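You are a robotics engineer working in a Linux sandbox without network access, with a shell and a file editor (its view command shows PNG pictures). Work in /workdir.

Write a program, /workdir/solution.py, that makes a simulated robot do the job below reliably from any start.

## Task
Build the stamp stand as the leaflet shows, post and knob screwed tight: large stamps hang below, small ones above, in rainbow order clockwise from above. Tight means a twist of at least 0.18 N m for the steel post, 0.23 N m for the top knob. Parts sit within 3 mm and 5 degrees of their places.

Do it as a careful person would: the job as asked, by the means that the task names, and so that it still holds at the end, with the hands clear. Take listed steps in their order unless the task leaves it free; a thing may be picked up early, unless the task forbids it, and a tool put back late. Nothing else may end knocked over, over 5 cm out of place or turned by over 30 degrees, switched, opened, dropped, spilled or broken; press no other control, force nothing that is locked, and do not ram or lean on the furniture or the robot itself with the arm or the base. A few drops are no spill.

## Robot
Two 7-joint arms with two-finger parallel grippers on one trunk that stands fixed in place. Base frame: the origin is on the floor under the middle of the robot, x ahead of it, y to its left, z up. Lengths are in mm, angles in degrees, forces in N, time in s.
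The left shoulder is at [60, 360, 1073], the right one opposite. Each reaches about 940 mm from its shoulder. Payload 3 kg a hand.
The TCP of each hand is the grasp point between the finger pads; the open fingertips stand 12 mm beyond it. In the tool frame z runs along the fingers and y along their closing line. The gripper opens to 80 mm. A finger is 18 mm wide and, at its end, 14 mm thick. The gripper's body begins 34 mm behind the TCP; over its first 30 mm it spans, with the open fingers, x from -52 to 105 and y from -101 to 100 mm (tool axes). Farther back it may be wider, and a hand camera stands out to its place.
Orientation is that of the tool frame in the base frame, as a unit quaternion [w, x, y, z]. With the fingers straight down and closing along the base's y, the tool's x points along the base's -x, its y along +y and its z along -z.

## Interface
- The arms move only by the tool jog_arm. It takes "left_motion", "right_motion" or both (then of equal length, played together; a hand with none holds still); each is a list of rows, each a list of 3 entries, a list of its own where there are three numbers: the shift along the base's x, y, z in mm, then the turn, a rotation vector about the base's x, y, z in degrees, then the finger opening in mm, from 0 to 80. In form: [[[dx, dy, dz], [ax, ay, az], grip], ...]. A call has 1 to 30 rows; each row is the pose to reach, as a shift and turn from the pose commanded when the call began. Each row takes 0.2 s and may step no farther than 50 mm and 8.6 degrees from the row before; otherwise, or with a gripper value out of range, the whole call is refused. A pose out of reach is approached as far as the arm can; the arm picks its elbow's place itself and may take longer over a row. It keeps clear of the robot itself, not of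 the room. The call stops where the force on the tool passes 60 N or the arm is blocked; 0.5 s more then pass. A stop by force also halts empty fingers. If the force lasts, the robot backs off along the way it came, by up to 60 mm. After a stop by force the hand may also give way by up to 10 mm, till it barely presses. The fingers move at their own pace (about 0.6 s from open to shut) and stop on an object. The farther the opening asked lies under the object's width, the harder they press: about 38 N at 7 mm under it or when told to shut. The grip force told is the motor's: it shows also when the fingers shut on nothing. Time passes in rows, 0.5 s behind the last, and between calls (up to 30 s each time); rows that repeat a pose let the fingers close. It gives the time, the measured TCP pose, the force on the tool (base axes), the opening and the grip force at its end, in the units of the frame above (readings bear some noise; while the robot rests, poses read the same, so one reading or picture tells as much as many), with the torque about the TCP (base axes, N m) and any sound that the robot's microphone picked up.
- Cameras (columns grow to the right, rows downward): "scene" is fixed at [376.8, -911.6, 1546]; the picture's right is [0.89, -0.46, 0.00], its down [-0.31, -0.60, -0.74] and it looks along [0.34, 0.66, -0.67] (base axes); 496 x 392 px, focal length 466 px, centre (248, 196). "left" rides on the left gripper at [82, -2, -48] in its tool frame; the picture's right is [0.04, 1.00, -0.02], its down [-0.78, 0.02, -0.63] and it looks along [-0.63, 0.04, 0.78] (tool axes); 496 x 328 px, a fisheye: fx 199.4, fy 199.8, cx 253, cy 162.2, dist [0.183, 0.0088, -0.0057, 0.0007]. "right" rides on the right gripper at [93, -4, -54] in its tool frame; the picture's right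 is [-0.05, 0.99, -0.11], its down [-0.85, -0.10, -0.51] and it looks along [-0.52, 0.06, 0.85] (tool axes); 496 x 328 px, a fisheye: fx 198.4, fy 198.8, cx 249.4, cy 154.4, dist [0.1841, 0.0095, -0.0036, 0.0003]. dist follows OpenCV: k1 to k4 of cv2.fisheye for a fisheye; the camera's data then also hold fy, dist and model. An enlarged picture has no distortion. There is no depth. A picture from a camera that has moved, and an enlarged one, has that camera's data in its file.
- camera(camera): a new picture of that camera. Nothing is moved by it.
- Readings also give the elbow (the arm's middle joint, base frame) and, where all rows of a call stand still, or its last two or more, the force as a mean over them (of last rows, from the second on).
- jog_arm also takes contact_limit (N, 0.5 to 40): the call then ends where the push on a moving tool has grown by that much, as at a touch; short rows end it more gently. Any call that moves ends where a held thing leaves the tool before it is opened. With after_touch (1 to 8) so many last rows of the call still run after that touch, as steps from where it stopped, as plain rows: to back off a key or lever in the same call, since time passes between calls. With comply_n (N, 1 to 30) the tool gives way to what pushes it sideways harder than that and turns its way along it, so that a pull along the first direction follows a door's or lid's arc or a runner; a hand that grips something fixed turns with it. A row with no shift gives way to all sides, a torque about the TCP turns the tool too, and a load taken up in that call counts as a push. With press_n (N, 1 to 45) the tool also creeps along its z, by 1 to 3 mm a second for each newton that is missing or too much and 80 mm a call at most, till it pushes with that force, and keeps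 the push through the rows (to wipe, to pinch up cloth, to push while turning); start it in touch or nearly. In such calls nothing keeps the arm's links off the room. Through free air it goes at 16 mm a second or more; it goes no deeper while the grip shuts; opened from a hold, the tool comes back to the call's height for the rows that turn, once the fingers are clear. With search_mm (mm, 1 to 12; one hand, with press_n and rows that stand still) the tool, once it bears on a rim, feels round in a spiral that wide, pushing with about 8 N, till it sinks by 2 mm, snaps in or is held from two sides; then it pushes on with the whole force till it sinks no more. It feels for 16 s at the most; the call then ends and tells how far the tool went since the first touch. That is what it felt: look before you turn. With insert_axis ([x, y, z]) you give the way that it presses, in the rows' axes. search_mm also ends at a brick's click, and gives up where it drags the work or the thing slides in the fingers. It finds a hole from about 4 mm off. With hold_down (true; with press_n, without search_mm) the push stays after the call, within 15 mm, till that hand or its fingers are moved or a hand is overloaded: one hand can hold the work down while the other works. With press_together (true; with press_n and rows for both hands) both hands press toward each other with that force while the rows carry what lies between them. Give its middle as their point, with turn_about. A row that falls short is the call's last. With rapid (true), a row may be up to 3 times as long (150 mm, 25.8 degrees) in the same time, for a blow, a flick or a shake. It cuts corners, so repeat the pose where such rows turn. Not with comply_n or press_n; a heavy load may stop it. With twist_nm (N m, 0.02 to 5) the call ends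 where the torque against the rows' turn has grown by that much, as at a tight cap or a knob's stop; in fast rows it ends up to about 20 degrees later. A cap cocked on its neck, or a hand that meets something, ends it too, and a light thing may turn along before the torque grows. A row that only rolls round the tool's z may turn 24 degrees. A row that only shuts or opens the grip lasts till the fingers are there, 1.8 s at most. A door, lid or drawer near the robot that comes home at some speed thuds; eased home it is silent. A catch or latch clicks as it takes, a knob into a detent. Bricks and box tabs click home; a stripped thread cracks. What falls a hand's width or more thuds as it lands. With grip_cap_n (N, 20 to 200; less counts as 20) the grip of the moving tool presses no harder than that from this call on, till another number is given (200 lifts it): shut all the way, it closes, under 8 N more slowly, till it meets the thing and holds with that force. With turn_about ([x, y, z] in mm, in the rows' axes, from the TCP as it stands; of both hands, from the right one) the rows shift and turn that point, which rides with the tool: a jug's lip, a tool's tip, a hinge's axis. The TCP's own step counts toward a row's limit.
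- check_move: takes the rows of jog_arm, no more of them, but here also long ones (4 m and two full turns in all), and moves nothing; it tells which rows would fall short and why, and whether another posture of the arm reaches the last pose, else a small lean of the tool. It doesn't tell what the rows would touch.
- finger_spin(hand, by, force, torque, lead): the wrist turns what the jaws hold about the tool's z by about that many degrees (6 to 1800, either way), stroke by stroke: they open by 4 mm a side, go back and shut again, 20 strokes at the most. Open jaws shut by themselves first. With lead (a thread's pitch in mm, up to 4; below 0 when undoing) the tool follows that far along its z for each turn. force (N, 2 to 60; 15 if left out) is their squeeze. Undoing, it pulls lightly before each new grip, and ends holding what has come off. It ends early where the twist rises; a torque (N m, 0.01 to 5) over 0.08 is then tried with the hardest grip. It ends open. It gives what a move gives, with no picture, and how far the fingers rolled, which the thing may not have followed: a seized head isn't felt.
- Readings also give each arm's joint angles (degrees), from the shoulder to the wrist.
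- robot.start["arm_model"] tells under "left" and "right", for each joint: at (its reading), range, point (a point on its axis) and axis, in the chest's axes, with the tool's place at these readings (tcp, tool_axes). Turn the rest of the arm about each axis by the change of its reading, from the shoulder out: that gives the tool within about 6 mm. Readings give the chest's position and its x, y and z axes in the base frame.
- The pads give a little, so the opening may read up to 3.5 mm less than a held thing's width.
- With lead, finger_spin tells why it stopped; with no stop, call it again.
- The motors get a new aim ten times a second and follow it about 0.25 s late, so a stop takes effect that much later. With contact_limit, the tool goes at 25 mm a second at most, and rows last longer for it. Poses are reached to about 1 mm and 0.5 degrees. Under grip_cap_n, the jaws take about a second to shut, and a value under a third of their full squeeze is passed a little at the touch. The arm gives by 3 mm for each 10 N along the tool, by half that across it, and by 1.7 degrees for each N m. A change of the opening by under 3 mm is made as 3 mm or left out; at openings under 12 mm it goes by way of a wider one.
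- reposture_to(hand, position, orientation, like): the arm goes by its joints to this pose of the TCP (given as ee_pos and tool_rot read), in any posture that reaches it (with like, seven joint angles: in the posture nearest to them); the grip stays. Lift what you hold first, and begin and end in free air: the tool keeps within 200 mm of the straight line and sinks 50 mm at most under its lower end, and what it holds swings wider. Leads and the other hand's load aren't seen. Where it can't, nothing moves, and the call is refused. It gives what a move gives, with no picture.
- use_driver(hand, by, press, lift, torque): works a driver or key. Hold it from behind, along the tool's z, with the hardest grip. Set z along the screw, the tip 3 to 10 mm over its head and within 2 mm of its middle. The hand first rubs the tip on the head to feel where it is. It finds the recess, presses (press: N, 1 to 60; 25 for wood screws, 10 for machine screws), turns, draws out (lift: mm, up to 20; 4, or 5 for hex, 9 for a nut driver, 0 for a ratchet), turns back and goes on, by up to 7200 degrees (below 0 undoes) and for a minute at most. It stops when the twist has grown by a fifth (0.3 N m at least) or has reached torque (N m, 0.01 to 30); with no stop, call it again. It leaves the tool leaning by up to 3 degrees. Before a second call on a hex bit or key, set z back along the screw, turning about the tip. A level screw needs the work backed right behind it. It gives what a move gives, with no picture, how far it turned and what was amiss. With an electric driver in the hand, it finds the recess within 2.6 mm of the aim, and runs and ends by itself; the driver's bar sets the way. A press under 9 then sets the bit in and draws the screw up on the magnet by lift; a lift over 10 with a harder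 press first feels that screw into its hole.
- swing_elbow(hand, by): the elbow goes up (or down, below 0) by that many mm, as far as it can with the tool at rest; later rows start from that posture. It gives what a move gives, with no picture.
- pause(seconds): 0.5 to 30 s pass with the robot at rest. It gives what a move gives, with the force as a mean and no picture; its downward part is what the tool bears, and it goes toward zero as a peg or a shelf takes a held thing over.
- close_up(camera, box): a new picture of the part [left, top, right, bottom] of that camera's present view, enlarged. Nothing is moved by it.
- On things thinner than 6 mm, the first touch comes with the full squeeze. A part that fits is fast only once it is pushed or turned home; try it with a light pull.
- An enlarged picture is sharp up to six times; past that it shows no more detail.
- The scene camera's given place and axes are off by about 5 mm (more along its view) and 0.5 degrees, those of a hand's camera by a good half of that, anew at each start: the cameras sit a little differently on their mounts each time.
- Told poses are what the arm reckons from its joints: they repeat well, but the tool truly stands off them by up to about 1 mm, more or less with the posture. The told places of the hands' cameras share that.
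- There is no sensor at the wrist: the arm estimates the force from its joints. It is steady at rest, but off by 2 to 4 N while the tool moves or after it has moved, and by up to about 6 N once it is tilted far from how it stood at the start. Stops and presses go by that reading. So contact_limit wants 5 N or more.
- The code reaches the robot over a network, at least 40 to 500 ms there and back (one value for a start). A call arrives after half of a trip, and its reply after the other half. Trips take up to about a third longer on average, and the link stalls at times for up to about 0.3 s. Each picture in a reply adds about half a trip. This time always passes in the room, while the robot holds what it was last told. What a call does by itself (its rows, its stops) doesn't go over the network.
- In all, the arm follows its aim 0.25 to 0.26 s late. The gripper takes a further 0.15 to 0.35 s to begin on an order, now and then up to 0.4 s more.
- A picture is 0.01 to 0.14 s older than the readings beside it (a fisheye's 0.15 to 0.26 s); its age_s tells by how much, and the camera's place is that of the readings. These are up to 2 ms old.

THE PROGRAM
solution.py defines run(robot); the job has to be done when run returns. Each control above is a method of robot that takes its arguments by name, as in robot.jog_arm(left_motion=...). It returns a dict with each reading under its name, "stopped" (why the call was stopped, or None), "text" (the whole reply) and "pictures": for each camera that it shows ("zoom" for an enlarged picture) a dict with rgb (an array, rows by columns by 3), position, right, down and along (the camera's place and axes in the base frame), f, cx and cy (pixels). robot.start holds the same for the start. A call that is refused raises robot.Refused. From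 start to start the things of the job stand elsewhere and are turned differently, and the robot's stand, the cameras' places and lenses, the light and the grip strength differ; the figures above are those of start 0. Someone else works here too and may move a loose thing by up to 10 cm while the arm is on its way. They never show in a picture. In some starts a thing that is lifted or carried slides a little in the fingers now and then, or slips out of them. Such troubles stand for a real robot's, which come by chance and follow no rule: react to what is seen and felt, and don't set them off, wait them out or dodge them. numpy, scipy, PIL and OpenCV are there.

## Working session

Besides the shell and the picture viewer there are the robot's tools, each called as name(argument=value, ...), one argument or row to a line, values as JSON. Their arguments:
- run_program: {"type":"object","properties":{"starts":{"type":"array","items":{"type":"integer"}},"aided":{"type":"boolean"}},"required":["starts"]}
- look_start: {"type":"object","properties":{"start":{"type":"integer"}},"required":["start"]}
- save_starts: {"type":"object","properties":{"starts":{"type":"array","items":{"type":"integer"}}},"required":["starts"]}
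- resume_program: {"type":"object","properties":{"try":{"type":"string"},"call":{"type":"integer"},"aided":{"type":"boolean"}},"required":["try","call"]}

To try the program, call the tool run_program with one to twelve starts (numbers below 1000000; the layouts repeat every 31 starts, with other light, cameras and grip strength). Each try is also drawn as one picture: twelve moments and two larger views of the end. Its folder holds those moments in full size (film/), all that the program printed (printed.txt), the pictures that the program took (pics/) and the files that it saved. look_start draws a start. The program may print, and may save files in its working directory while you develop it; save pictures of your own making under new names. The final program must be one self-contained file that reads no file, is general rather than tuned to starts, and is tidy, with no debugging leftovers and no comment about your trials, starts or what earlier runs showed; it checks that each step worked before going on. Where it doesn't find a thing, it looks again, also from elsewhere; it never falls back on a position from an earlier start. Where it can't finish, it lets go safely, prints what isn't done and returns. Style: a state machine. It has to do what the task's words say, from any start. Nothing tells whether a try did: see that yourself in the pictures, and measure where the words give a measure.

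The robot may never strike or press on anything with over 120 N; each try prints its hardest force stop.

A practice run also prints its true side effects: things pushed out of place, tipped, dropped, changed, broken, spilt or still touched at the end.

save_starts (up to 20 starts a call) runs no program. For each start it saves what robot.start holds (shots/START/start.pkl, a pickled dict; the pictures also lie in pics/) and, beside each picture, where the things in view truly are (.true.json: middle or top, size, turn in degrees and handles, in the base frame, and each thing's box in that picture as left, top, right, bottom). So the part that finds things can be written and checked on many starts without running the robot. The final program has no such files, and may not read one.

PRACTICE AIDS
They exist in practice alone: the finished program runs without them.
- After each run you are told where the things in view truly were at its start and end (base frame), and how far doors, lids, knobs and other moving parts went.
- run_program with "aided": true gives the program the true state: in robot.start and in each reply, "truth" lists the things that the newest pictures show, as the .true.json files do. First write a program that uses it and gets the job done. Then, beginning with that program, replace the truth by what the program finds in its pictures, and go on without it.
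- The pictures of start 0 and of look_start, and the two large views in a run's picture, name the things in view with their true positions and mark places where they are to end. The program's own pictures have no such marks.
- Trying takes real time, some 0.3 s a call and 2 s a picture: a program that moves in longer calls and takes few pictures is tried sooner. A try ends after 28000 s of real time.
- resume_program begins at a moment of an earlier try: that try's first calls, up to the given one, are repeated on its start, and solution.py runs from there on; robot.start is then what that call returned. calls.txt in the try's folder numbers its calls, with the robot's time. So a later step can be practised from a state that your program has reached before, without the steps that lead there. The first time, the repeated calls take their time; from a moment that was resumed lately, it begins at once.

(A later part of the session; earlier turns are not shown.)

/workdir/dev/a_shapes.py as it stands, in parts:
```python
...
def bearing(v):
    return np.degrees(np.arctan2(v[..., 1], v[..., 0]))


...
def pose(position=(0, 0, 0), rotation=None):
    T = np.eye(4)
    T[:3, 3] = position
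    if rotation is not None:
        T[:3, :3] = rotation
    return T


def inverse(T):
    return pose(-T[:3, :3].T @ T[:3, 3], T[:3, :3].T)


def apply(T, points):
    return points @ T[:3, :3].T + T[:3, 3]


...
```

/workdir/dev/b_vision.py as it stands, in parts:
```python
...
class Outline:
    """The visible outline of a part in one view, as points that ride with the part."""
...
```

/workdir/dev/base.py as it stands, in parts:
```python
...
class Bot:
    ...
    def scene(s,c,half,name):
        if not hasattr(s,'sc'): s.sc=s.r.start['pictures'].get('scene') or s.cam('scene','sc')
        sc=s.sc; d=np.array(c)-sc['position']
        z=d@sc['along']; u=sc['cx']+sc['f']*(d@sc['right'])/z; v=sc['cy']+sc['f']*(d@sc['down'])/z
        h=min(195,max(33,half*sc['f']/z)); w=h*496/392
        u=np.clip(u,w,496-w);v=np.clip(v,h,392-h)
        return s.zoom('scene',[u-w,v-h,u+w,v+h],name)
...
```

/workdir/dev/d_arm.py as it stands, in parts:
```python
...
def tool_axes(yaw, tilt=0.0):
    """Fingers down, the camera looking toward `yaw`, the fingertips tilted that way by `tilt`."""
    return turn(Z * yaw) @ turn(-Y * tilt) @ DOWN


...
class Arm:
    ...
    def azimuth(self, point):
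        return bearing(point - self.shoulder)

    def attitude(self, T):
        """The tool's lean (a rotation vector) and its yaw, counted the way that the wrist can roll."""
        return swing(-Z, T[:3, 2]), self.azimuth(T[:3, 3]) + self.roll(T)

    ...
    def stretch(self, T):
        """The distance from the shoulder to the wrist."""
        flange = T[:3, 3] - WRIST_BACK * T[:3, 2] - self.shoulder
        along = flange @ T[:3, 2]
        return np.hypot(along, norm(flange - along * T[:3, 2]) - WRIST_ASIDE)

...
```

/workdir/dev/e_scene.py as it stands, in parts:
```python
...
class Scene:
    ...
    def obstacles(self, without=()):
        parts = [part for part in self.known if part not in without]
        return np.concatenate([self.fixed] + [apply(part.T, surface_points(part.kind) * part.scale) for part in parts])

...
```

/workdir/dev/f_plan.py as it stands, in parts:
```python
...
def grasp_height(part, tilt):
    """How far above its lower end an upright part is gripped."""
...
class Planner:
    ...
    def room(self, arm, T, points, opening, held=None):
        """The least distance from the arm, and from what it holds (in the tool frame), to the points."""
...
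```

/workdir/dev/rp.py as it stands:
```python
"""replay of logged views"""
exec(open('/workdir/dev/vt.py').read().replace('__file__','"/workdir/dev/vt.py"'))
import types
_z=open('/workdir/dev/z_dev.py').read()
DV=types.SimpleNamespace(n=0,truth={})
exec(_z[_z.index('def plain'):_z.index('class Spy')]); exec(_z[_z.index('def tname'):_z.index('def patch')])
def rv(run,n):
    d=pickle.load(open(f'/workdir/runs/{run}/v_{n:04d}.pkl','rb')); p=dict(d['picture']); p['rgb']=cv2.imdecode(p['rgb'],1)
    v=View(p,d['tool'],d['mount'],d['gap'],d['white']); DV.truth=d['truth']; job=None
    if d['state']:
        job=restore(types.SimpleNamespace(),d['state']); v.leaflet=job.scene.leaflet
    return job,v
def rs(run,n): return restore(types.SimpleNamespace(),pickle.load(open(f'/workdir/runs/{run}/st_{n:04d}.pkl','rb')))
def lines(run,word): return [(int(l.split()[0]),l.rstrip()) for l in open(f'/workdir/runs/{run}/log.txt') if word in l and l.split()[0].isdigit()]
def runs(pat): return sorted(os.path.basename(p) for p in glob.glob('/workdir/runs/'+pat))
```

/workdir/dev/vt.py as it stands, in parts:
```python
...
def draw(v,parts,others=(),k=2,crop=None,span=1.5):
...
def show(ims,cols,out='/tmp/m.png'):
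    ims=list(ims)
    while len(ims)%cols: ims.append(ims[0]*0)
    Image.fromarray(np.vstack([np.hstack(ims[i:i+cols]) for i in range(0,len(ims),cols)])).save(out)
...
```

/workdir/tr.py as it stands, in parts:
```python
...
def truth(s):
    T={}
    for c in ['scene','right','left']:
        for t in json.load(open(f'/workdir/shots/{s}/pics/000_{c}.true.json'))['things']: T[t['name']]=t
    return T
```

```bash
cd /workdir; python3 - <<'E'
exec(open('/workdir/dev/rp.py').read())
for n in (165,195,197,199):
    job=rs('012_start5',n); r=job.arm.readings
    print(n,r['chest position'],r['chest axes'],r['left_ee_pos'],job.arm.attitude(job.arm.T),r['left_joint angles'],job.part.origin)
print(rs('012_start5',197).arm.readings['text'][:300])
print(rs('012_start5',165).arm.readings['stopped'])
E
for s in 0 3 8 10 5; do echo == $s; grep -E '\. [lr] 15 ' runs/012_start$s/log.txt | grep -E 'gap (3[5-9]|4[3-6])' | awk '{print $1,$4,$6,$7,$8}' | head -16 | tr '\n' ' '; echo; done;  grep -E '^ *(13[0-9]|14[0-9]|15[0-9]|16[0-9]) .*\. r' runs/011_start12/log.txt | awk '{print $1,$5,$6,$7,$8}' | tr '\n' ' '
```

```text
165 [0.0, 0.1, 1073.0] [[1.0, 0.0, -0.0001], [0.0, 1.0, 0.0], [0.0001, 0.0, 1.0]] [656.0, -62.1, 950.9] (array([ 0.15, -0.29,  0.  ]), np.float64(-35.27543110602853)) [-2.5, 56.2, 58.8, 76.0, -48.1, 73.6, 22.1] [742.74 170.03 771.45]
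195 [-0.2, 0.0, 1073.0] [[1.0, 0.0, 0.0001], [0.0, 1.0, 0.0001], [-0.0001, -0.0001, 1.0]] [653.9, -67.6, 946.0] (array([0., 0., 0.]), np.float64(54.61556014026043)) [5.5, 49.2, 44.1, 76.6, -34.6, 67.8, 107.0] [656.   -62.1  866.71]
197 [-0.1, 0.1, 1073.0] [[1.0, 0.0, 0.0], [0.0, 1.0, 0.0], [0.0, 0.0, 1.0]] [656.5, -59.7, 1005.3] (array([ 0.72, -1.17,  0.  ]), np.float64(53.74507798331154)) [5.4, 44.6, 44.7, 74.6, -32.6, 72.9, 104.6] [656.   -62.1  866.71]
199 [-0.1, 0.1, 1073.0] [[1.0, 0.0, 0.0], [0.0, 1.0, 0.0], [0.0, 0.0, 1.0]] [656.6, -59.7, 1005.5] (array([ 0.72, -1.18,  0.  ]), np.float64(53.59112983148254)) [5.4, 44.6, 44.7, 74.5, -32.6, 72.9, 104.5] [634.75 -87.33 866.38]
time: 291.4
left_ee_pos: [656.5, -59.7, 1005.3]
left_tool_rot: [0.012, -0.452, 0.892, 0.001]
left_ft_force: [-0.3, 1.5, -1.6]
left_moment: [-0.04, -0.14, 0.12]
left_finger_gap: 13.0
left_grasp_force: 0.1
left_joint angles: [5.4, 44.6, 44.7, 74.6, -32.6, 72.9, 104.6]
left_elbow: [317.1, 277.9, 1257.0
stopped in row 7 (left hand): the force on the tool changed by as much as was asked; the commanded pose now lies on the row's line, as far along as the tool got
== 0
171 l [663.7, -42.9, 925.4] 176 l [664.3, -42.0, 924.1] 181 l [663.3, -41.9, 923.2] 186 l [663.5, -41.6, 922.7] 191 l [662.8, -42.0, 921.6] 196 l [662.8, -41.9, 920.8] 
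== 3
142 l [626.0, -117.0, 947.5] 147 l [626.8, -117.7, 946.6] 152 l [627.2, -118.2, 945.9] 157 l [627.3, -118.4, 945.4] 
== 8
116 r [722.9, -110.2, 933.7] 121 r [722.9, -110.2, 934.6] 126 r [722.5, -110.0, 933.7] 131 r [721.4, -109.4, 932.3] 136 r [719.7, -108.0, 931.2] 141 r [719.0, -105.7, 931.6] 
== 10
98 l [795.1, 121.0, 922.2] 103 l [794.4, 121.2, 922.3] 108 l [794.1, 122.1, 919.9] 113 l [794.4, 122.1, 918.7] 118 l [794.5, 122.5, 918.2] 169 l [795.7, 123.6, 977.9] 
== 5
169 l [656.0, -63.3, 950.5] 174 l [655.4, -61.9, 949.6] 179 l [652.6, -62.9, 948.4] 184 l [650.6, -62.6, 946.1] 189 l [649.5, -63.8, 944.1] 194 l [654.1, -67.4, 946.4] 386 l [635.7, -85.5, 992.5] 391 l [635.6, -85.0, 990.9] 396 l [634.9, -84.7, 990.2] 401 l [634.6, -84.0, 989.3] 406 l [633.6, -83.8, 988.1] 411 l [633.1, -85.2, 987.4] 416 l [635.3, -82.4, 986.3] 
130 8 ('contact_limit', 10.0) [560.4, 131 5 ('contact_limit', 10.0) [559.4, 132 1 [559.5, -168.1, 926.8] 133 26 ('twist_nm', 0.4) [559.7, 135 1 [558.4, -168.4, 925.4] 136 14 [559.3, -168.7, 926.4] 137 1 [559.7, -167.6, 925.5] 138 1 [560.0, -167.9, 925.5] 139 26 ('twist_nm', 0.4) [559.8, 141 1 [559.6, -167.4, 924.8] 142 14 [558.8, -168.4, 924.8] 143 1 [559.9, -167.3, 924.7] 144 1 [560.1, -167.7, 924.7] 145 26 ('twist_nm', 0.4) [560.1, 147 1 [560.0, -167.4, 924.1] 148 14 [560.1, -168.0, 923.9] 149 1 [559.1, -167.5, 923.8] 150 1 [559.4, -167.9, 923.8] 151 26 ('twist_nm', 0.4) [560.1, 153 1 [559.0, -167.4, 922.3] 154 14 [559.0, -167.6, 923.1] 155 1 [560.0, -167.9, 923.2] 156 1 [559.9, -167.7, 923.3] 157 26 ('twist_nm', 0.4) [559.9, 159 1 [559.4, -168.3, 921.8] 160 14 [559.8, -168.5, 921.8] 161 1 [559.6, -168.1, 922.7] 162 1 [559.6, -168.0, 922.6] 163 26 ('twist_nm', 0.4) [560.3, 165 1 [559.2, -167.4, 922.3] 166 14 [559.5, -167.4, 922.2] 167 1 [559.4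, -168.3, 922.4] 168 1 [559.2, -168.0, 922.5] 
```

```bash
cd /workdir; dev/lg 012_start0 315 375 | cut -c1-170; for s in 8 10; do grep -E 'plan turn' runs/012_start$s/log.txt | cut -c1-100 | head -12; done
```

```text
 315 581 stand large disc True 0.92 el 0.47 moved [-0.5 -0.3 0. ] -0.4 err [-0.5 -0.7 -0.3] tilt 0 yaw 113.0 dyaw 0.5
 315 581 placed large purple stamp True 0.80 off [-0.7 0.2 0. ] 0.0 TRUE r -0.2 t +1.0 err [-0.2 -0.2 -0.4] tilt 0 yaw 85.0
 315 581 CHOOSE large purple stamp right
 315 581 plan turn 0 None cpu 0.0
 315 581 FETCH small orange stamp right
 323 594 DELIVER small orange stamp right
 323 594 SET_DOWN small orange stamp right
 327 601 ! r 5 (cl 5) [695.7,-251.6,814.7] F [-0.2,1.7,1.6] Mz -0.02 gap 21.9 37.7 q [ 15 37 -6 105 5 38 -6] stopped in row 5: force; the 
 331 606 CHOOSE small orange stamp right
 331 606 plan turn 0 None cpu 0.0
 331 606 FETCH small orange stamp right
 339 618 ! r 5 [695.9,-251.2,854.8] F [-1.3,0,2.4] Mz -0.19 gap 0.0 29.8 q [ 15 33 -6 105 4 42 -5] stopped in row 5: the held thing left the tool
 339 618 TROUBLE Trouble("the right arm didnt arrive (stopped in row 5: the held thing left the tool
 339 618 RECOVER small orange stamp right
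 339 618 LOST small orange stamp 0.99 [ 695.3 -251.3 792.7] [ 0. -0. 1.] err [-0.7 -1.3 38.8] tilt 0 yaw 12.0
 342 621 FOUND small orange stamp 0.99 [ 695.4 -250.5 753. ] [0. 0. 1.] err [-0.6 -0.5 0.1] tilt 0 yaw 12.0
 342 621 CHOOSE small orange stamp right
 342 621 plan turn 0 None cpu 0.0
 342 621 FETCH small orange stamp right
 350 635 ! r 5 [695.7,-250.6,854.9] F [-1.6,1.7,1.5] Mz -0.03 gap 0.0 29.8 q [ 15 33 -5 106 4 42 -5] stopped in row 5: the held thing left the tool
 350 635 TROUBLE Trouble("the right arm didnt arrive (stopped in row 5: the held thing left the tool
 350 635 RECOVER small orange stamp right
 350 635 LOST small orange stamp 0.99 [ 695.8 -250.5 793.5] [0. 0. 1.] err [-0.2 -0.5 37.6] tilt 0 yaw 16.0
 353 638 FOUND small orange stamp 0.97 [ 695.5 -250.4 753. ] [0. 0. 1.] err [-0.5 -0.4 0.1] tilt 0 yaw 16.0
 353 638 CHOOSE small orange stamp right
 353 638 plan turn 0 None cpu 0.0
 353 638 FETCH small orange stamp right
 361 650 DELIVER small orange stamp right
 361 650 SET_DOWN small orange stamp right
 365 656 ! r 6 (cl 5) [695.4,-251.9,814.3] F [-0.3,-0.1,1.8] Mz 0.06 gap 21.8 38.1 q [ 14 37 -4 105 4 38 -5] stopped in row 5: force; the 
 369 662 CHOOSE small orange stamp right
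 369 662 plan turn 0 None cpu 0.0
 369 662 FETCH small orange stamp right
  57    71   plan turn 0 ('large disc', 'right', 0, -3, np.float64(0.3)) cpu 0.0
  83   116   plan turn 0 ('post', 'left', 15, 2, np.float64(0.8)) cpu 0.0
 155   264   plan turn 0 ('large green stamp', 'right', 22, -13, np.float64(1.4)) cpu 0.2
 174   297   plan turn 0 ('large yellow stamp', 'right', 22, 2, np.float64(1.1)) cpu 0.2
 192   321   plan turn 0 ('large blue stamp', 'right', 22, -1, np.float64(1.1)) cpu 0.1
 210   349   plan turn 0 ('large purple stamp', 'right', -35, -81, np.float64(3.4)) cpu 0.1
 229   384   plan turn 60 ('large red stamp', 'right', 22, 5, np.float64(1.2)) cpu 0.9
 242   403   plan turn 0 ('large red stamp', 'right', 15, 5, np.float64(0.8)) cpu 0.1
 272   444   plan turn 0 None cpu 0.0
 288   464   plan turn 0 None cpu 0.0
 304   484   plan turn 0 None cpu 0.0
 320   508   plan turn 0 None cpu 0.0
  56    77   plan turn 0 ('large disc', 'left', 10, 0, np.float64(0.5)) cpu 0.0
  80   118   plan turn 0 ('post', 'left', 0, 1, np.float64(2.5)) cpu 0.0
 127   216   plan turn 0 ('large green stamp', 'left', 15, 48, np.float64(1.7)) cpu 0.3
 145   247   plan turn 0 ('large yellow stamp', 'right', 30, -1, np.float64(1.5)) cpu 0.1
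 165   281   plan turn 240 ('large red stamp', 'left', 22, -41, np.float64(1.9)) cpu 1.4
 180   313   plan turn 0 ('large purple stamp', 'right', 30, 22, np.float64(4.7)) cpu 0.1
 200   349   plan turn 0 ('large red stamp', 'left', 22, -41, np.float64(1.9)) cpu 0.1
 220   384   plan turn 0 ('large blue stamp', 'right', 30, -8, np.float64(1.7)) cpu 0.0
 240   418   plan turn 0 None cpu 0.0
 256   445   plan turn 0 None cpu 0.0
 272   470   plan turn 0 None cpu 0.0
 290   499   plan turn 0 None cpu 0.0
```

```bash
cd /workdir; dev/lg 012_start0 600 616 a | cut -c1-150;  python3 - <<'E'
exec(open('/workdir/dev/rp.py').read())
for s,n in ((0,315),(8,272),(10,240)):
    job=rs(f'012_start{s}',n); sc=job.scene; pl=job.planner; arm=job.arms[1]
    part=[p for p in sc.loose if p.kind=='large stamp'][0]
    print(s,part,part.origin,apply(inverse(sc.leaflet),part.origin),bearing(sc.leaflet[:3,0]))
    for tilt in (15,22,30,38,45,-35,-45):
        pt=part.origin+Z*grasp_height(part,tilt); out=[]
        for d in (-24,0,24):
            T=pose(pt,tool_axes(arm.azimuth(pt)+d+180*(tilt<0),tilt))
            out.append((round(arm.stretch(T)),round(pl.room(arm,T,sc.fixed,35)),round(pl.room(arm,T,sc.obstacles([part]),35))))
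        print('  ',tilt,out)
E
```

```text
 601 1008 . r 1 [696.7,-252.2,875.5] F [-0.5,-0.4,2.6] Mz 0.0 gap 32.5 0.1 q [ 9 31 0 106 0 44 -3] 
 604 1013 . r 8 (cl 10) [696.3,-252,838.5] F [-1.1,0.3,1.9] Mz 0.01 gap 32.5 0.0 q [ 10 34 0 106 0 40 -2] 
 605 1015 . r 5 (cl 10) [697,-252,815.2] F [-1.5,-0.9,3.1] Mz -0.02 gap 32.5 0.0 q [ 10 37 0 105 0 38 -2] 
 606 1016 . r 1 [697,-252,815.3] F [-1.5,-0.9,3] Mz -0.02 gap 21.4 38.0 q [ 10 37 0 105 0 38 -2] 
 607 1018 . r 5 [696.6,-252.6,854.8] F [-1.8,0.1,0.6] Mz 0.08 gap 21.4 38.2 q [ 9 33 0 105 0 42 -2] 
 607 1018 DELIVER small orange stamp right
 607 1018 SET_DOWN small orange stamp right
 609 1020 . r 1 [696.6,-251.4,855.3] F [-1.2,-2,2.5] Mz -0.11 gap 21.4 37.9 q [ 10 33 0 105 0 42 -2] 
 610 1022 ! r 8 (cl 6) [696.7,-251.7,834] F [-2,-0.7,5.3] Mz 0.01 gap 0.0 26.1 q [ 10 35 0 105 0 40 -2] stopped in row 5: the held thing left the tool
 610 1022 TROUBLE Trouble(the right hand lost its hold)
 610 1022 RECOVER small orange stamp right
 610 1022 LOST small orange stamp 0.97 [ 696.1 -251.9 771.7] [-0. -0. 1.] err [-0.9 -2. 18.8] tilt 1 yaw 23.0
 611 1023 . r 1 [696.7,-251.8,833.9] F [-1.4,-0.8,3.9] Mz 0.03 gap 12.9 0.0 q [ 10 35 0 105 0 40 -2] 
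 612 1025 . r 5 [696.2,-251.7,874.1] F [-1.5,0.7,2.9] Mz -0.09 gap 12.9 0.1 q [ 10 31 0 106 0 44 -2] 
 614 1026 FOUND small orange stamp 1.00 [ 696. -250.2 753. ] [0. 0. 1.] err [ 0. -0.2 0.1] tilt 0 yaw 23.0
 614 1026 CHOOSE small orange stamp right
 614 1026 plan turn 0 None cpu 0.0
 614 1026 FETCH small orange stamp right
 616 1030 . r 1 [696.2,-250.2,874.9] F [-1.5,-0.5,1.2] Mz 0.08 gap 34.0 0.0 q [ 10 31 0 105 0 44 -2] 
0 large blue stamp [ 912.55 -282.94  752.96] [  76.59 -265.26   -2.27] 12.65688517079846
   15 [(726, 0, 0), (722, 0, 0), (726, 0, 0)]
   22 [(709, 0, 0), (704, 0, 0), (709, 0, 0)]
   30 [(693, 0, 0), (687, 0, 0), (693, 0, 0)]
   38 [(681, 0, 0), (675, 0, 0), (681, 0, 0)]
   45 [(675, 0, 0), (670, 0, 0), (675, 1, 1)]
   -35 [(685, 0, 0), (679, 0, 0), (685, 0, 0)]
   -45 [(675, 0, 0), (670, 0, 0), (675, 1, 1)]
8 large orange stamp [ 937.42 -385.5   748.78] [  45.23 -303.62   -5.7 ] 11.648315849098926
   15 [(748, 0, 0), (744, 0, 0), (748, 11, 11)]
   22 [(731, 0, 0), (725, 0, 0), (731, 16, 16)]
   30 [(715, 0, 0), (709, 0, 0), (715, 21, 21)]
   38 [(703, 0, 0), (697, 0, 0), (703, 25, 25)]
   45 [(696, 0, 0), (691, 0, 0), (696, 16, 16)]
   -35 [(707, 0, 0), (701, 0, 0), (707, 24, 24)]
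   -45 [(696, 0, 0), (691, 0, 0), (696, 29, 29)]
10 large orange stamp [ 942.32 -218.73  745.5 ] [  52.57 -355.85   -4.57] 0.3220957020664449
   15 [(764, 30, 13), (760, 30, 30), (764, 30, 3)]
   22 [(747, 30, 10), (742, 30, 30), (747, 30, 0)]
   30 [(731, 30, 8), (725, 30, 30), (731, 30, 0)]
   38 [(720, 26, 8), (713, 26, 26), (720, 26, 0)]
   45 [(713, 12, 9), (708, 12, 12), (713, 12, 0)]
   -35 [(724, 30, 21), (717, 30, 30), (724, 30, 25)]
   -45 [(713, 30, 12), (708, 30, 26), (713, 30, 16)]
```

View /workdir/runs/012_start10/film.png

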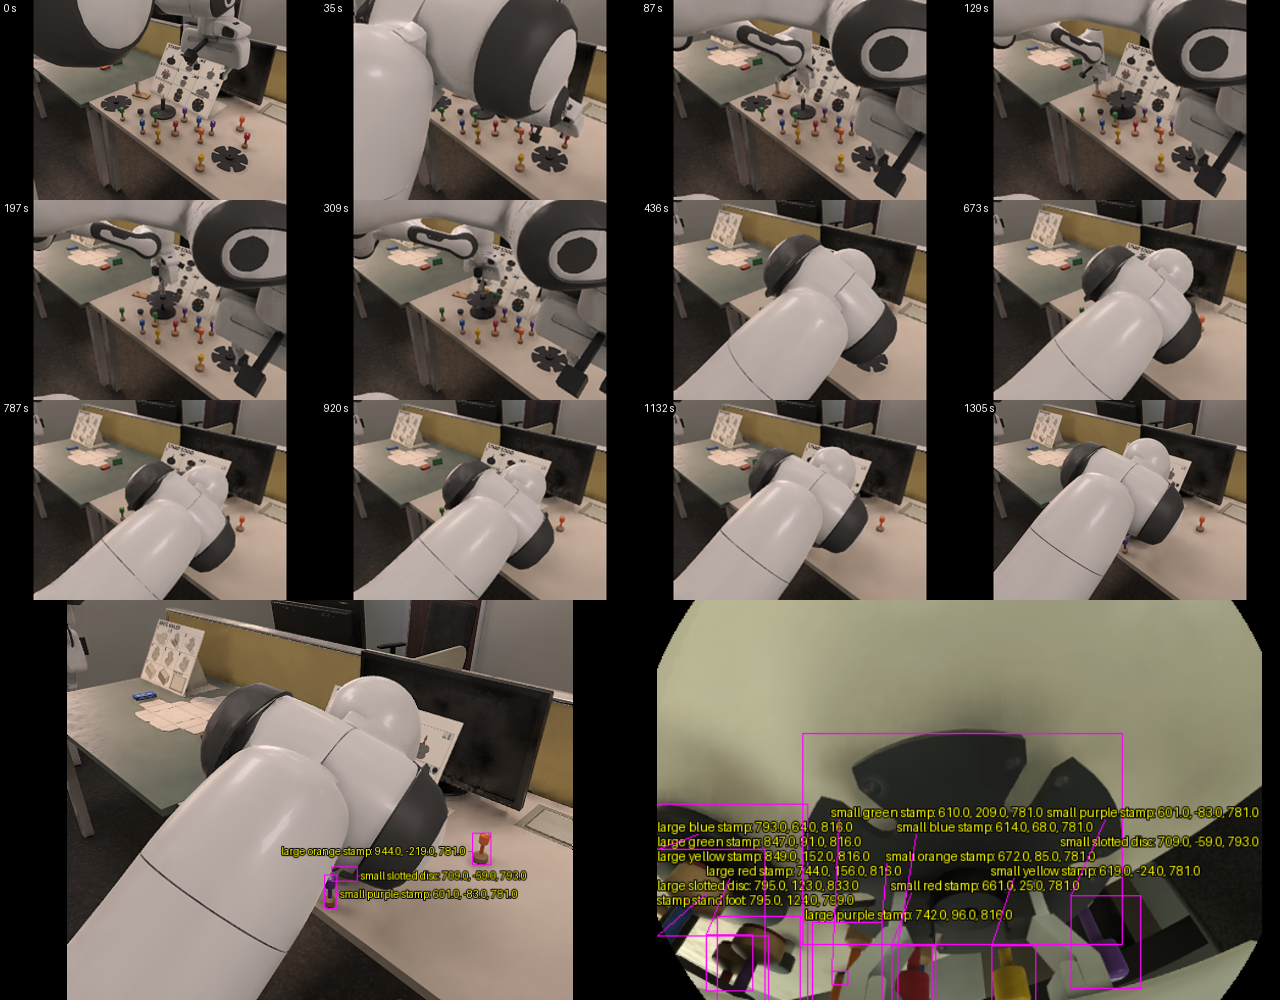

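```bash
cd /workdir; dev/lg 012_start5 424 527 | cut -c1-170 | grep -v -E 'DELIVER|HANG|CHOOSE|FETCH|CHECK| way'; cat dev/t11.py;  python3 - <<'E'
exec(open('/workdir/dev/rp.py').read())
ims=[]
for run,n in (('012_start3',91),('012_start3',98),('012_start5',484)):
    job,v=rv(run,n); print(DV.truth['large slotted disc']['centre'],[(str(p),round(Outline(p,v,job.scene.known).share,2)) for p in job.scene.known if 'disc' in p.kind])
    ims.append(cv2.resize(draw(v,job.scene.known,k=1),(466,400)))
show(ims,3)
E
```

```text
 424 672 stroke [45. 3. 6.] {twist_nm: 0.3} -> 2 True [(st,[629,-90,817],53),(la,[629,-90,853],-56),(st,[629,-90,919],23),(sm,[629,-90,956],-62)]
 428 676 stand small disc False 0.46 el 0.86 moved [0. 0. 0.] 0.0 err [ 7.4 4.8 -1.1] tilt 0 yaw -62.0 dyaw 18.6
 428 676 stand small disc True 0.96 el 0.88 moved [-7.7 -5.2 -0.2] -6.5 err [-0.3 -0.4 -1.2] tilt 0 yaw -62.0 dyaw 0.1
 428 676 plan turn 0 (small blue stamp,right,0,47,(0.9)) cpu 0.1
 434 686 stand foot True 0.92 el 0.60 moved [0. 0. 0.] 0.0 err [-0.7 -0.8 -1. ] tilt 0 yaw 53.0
 442 698 hold small blue stamp 0.91 tcp shift [ 0.9 -0.1 -0.2] rot [ 0. -1.7 -0. ] err [-0.5 0.5 -0.7] tilt 0 yaw 52.0
 442 698 stand large disc True 0.75 el 0.76 moved [0. 0. 0.] 0.0 err [-0.6 -0.3 -1.3] tilt 0 yaw -56.0 dyaw -6.2
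 448 708 stand small disc True 0.99 el 0.70 moved [0.7 0.1 0.5] 0.1 err [ 0.4 -0.3 -0.7] tilt 0 yaw -62.0 dyaw 0.2
 448 708 placed small blue stamp True 0.84 off [-1. -0.2 0. ] 0.0 TRUE r -1.1 t +0.2 err [ 0.5 -0.1 -0.5] tilt 0 yaw 52.0
 448 708 plan turn 0 (small yellow stamp,right,0,6,(0.1)) cpu 0.2
 460 726 hold small yellow stamp 0.95 tcp shift [0.4 0.5 0.5] rot [-0. -0.8 -0. ] err [-0. -0. -0.7] tilt 0 yaw -24.0
 460 726 stand large disc False 0.42 el 0.75 moved [0. 0. 0.] 0.0 err [ 0.1 -0.2 -0.8] tilt 0 yaw -56.0 dyaw -6.1
 460 726 stand foot True 0.86 el 0.85 moved [0. 0. 0.] 0.0 err [ 0. -0.7 -0.5] tilt 0 yaw 53.0
 466 736 stand small disc True 0.78 el 0.69 moved [-0.5 0.5 -0.1] 0.0 err [-0.1 0.2 -0.7] tilt 0 yaw -62.0 dyaw 0.2
 466 736 placed small yellow stamp True 1.00 off [-0.7 1. 0. ] -0.0 TRUE r -0.5 t +1.7 err [-0.7 0.4 -0.5] tilt 0 yaw -24.0
 466 736 plan turn 0 (small orange stamp,right,0,-6,(0.1)) cpu 0.2
 478 754 hold small orange stamp 0.36 tcp shift [0.8 0.2 0.2] rot [-0. -1.5 0. ] err [-0.3 0.2 -0.6] tilt 0 yaw -3.0
 478 754 stand large disc True 0.57 el 0.75 moved [0. 0. 0.] 0.0 err [-0.4 0.4 -0.8] tilt 0 yaw -56.0 dyaw -6.1
 484 765 stand small disc False 0.44 el 0.70 moved [0. 0. 0.] 0.0 err [-0.1 0.2 -0.7] tilt 0 yaw -62.0 dyaw 0.2
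 484 765 stand small disc True 0.55 el 0.70 moved [-0.3 -0.5 -0.1] -0.2 err [-0.4 -0.3 -0.8] tilt 0 yaw -62.0 dyaw 0.0
 484 765 placed small orange stamp False 0.05 off [-26.2 43.8 0.5] 0.0 TRUE r -0.3 t +0.7 err [-0.4 0. -0.1] tilt 0 yaw -3.0
 484 765 LOST small orange stamp 0.98 [ 671.5 -116.1 899.3] [0. 0. 1.] err [-0.4 0. -0.1] tilt 0 yaw -3.0
 484 765 TROUBLE Trouble("the small orange stamp isnt on the stand")
 484 765 RECOVER small orange stamp right
 486 766 stand small disc True 0.55 el 0.70 moved [ 0.2 -0.2 -0. ] 0.3 err [-0.2 -0.5 -0.9] tilt 0 yaw -62.0 dyaw 0.3
 486 766 placed small orange stamp False 0.07 off [-26.2 43.5 0.5] 0.0 TRUE r -0.3 t +0.7 err [-0.4 0. -0.1] tilt 0 yaw -3.0
 486 766 FOUND small orange stamp 0.54 [ 695. -121.5 758.9] [0. 0. 1.] err [ 23. -5.5 -140.5] tilt 0 yaw -3.0
 486 766 plan turn 0 (small red stamp,right,15,-5,(0.8)) cpu 0.1
 498 787 hold small red stamp 0.84 tcp shift [-5.4 0.5 5.4] rot [0. 0.9 0. ] err [-2.9 6.3 -4.5] tilt 0 yaw -2.0
 498 787 stand small disc False 0.47 el 0.43 moved [0. 0. 0.] 0.0 err [-0.2 -0.5 -0.9] tilt 0 yaw -62.0 dyaw 0.3
 498 787 stand small disc False 0.47 el 0.43 moved [0. 0. 0.] 0.0 err [-0.2 -0.5 -0.9] tilt 0 yaw -62.0 dyaw 0.3
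 498 787 stand small disc False 0.30 el 0.43 moved [ 62.8 -461.3 0. ] -175.5 err [-0.2 -0.5 -0.9] tilt 0 yaw -62.0 dyaw 0.3
 498 787 stand small disc False 0.44 el 0.43 moved [ 162.6 -680.9 0. ] 78.0 err [-0.2 -0.5 -0.9] tilt 0 yaw -62.0 dyaw 0.3
 498 787 stand small disc False 0.37 el 0.43 moved [ 155.9 -434.7 0. ] -85.5 err [-0.2 -0.5 -0.9] tilt 0 yaw -62.0 dyaw 0.3
 498 787 stand small disc False 0.10 el 0.43 moved [ 166.1 -133.6 0. ] -49.5 err [-0.2 -0.5 -0.9] tilt 0 yaw -62.0 dyaw 0.3
 498 787 stand small disc False 0.00 el 0.43 moved [ 342.9 -316.9 0. ] 160.5 err [-0.2 -0.5 -0.9] tilt 0 yaw -62.0 dyaw 0.3
 498 787 stand small disc False 0.16 el 0.43 moved [-4.2 49.8 0. ] -46.5 err [-0.2 -0.5 -0.9] tilt 0 yaw -62.0 dyaw 0.3
 498 787 SET_DOWN small red stamp right
 506 801 stand small disc False 0.00 el -0.18 moved [0. 0. 0.] 30.0 err [-0.2 -0.5 -0.9] tilt 0 yaw -62.0 dyaw 0.3
 508 802 stand small disc False 0.00 el -0.18 moved [0. 0. 0.] -150.0 err [-0.2 -0.5 -0.9] tilt 0 yaw -62.0 dyaw 0.3
 508 802 SEARCH small red stamp right
 512 807 stand small disc True 0.93 el 0.49 moved [0.4 0.3 0.2] -1.6 err [ 0.2 -0.2 -0.7] tilt 0 yaw -62.0 dyaw 0.2
 512 807 plan turn 0 (small red stamp,right,0,-4,(0.1)) cpu 0.1
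 524 827 hold small red stamp 0.90 tcp shift [ 0.8 -0. -0.1] rot [-0. -1.4 0. ] err [-0.4 0.5 -0.6] tilt 0 yaw 33.0
 524 827 stand large disc True 0.65 el 0.75 moved [0. 0. 0.] 0.0 err [ 0.1 0.1 -0.8] tilt 0 yaw -56.0 dyaw -6.0
 526 832 ! r 11 (cl 8) [690.7,-128.4,977] F [-0.1,-1.2,-1] Mz -0.09 gap 24.0 47.1 q [ -7 30 33 97 -20 58 -116] stopped in row 5: force; the 
 526 832 TROUBLE Trouble("the small red stamp didnt slide into its slot")
 526 832 RECOVER small red stamp right
from vt import *
for run,ss in (('009',[0,6,8,10,11]),('010',STARTS)):
  for s in ss:
    V,P,sc,z0=load(s,run); o=calib(V,P); out=[]
    for ks in (('s0','s1'),('s2','s3')):
        col={}
        for k in ks:
            v=V[k]; H,S,_=cv2.split(cv2.cvtColor(cv2.GaussianBlur(v.rgb,(0,0),.7),cv2.COLOR_RGB2HSV)); H=wrap(H-130)+130
            for p in P.values():
                if p.colour and Outline(p,v,P.values()).share>.8:
                    u=v.project(p.point(60)+RING*5); 
                    if np.median(sample(S,u))>.35: col.setdefault(p.colour,[]).append(np.median(sample(H,u,True)))
        out.append(' '.join('%4.0f%4.0f'%(min(col[c]),max(col[c])) if c in col else '   -   -' for c in RAINBOW))
    print('%2d'%s,' |'.join(out))
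[497.0, 128.0, 761.0] [('large disc', np.float64(0.95)), ('small disc', np.float64(0.0))]
[455.0, 101.0, 761.0] [('large disc', np.float64(0.91)), ('small disc', np.float64(0.0))]
[629.0, -90.0, 853.0] [('large disc', np.float64(0.22)), ('small disc', np.float64(0.4))]
```

View /tmp/m.png

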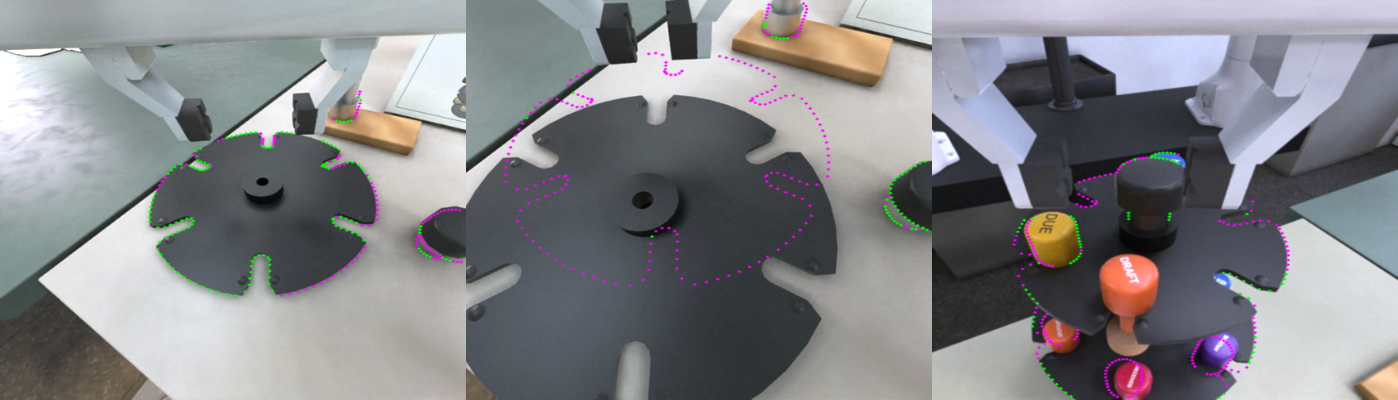

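```bash
cd /workdir/dev && wc -l *.py && cat ../mk
```

```text
   230 a_shapes.py
   320 b_vision.py
    79 base.py
   215 c_find.py
   172 d_arm.py
    25 e1.py
    39 e2.py
    28 e3.py
    45 e4.py
    38 e5.py
   197 e_scene.py
     4 ed.py
   200 f_plan.py
   518 g_job.py
    15 rp.py
    19 t1.py
    42 t10.py
    14 t11.py
    25 t2.py
    51 t3.py
    31 t4.py
    28 t5.py
    30 t6.py
    22 t7.py
     6 t8.py
    37 t9.py
    60 vt.py
   105 z_dev.py
  2595 total
```

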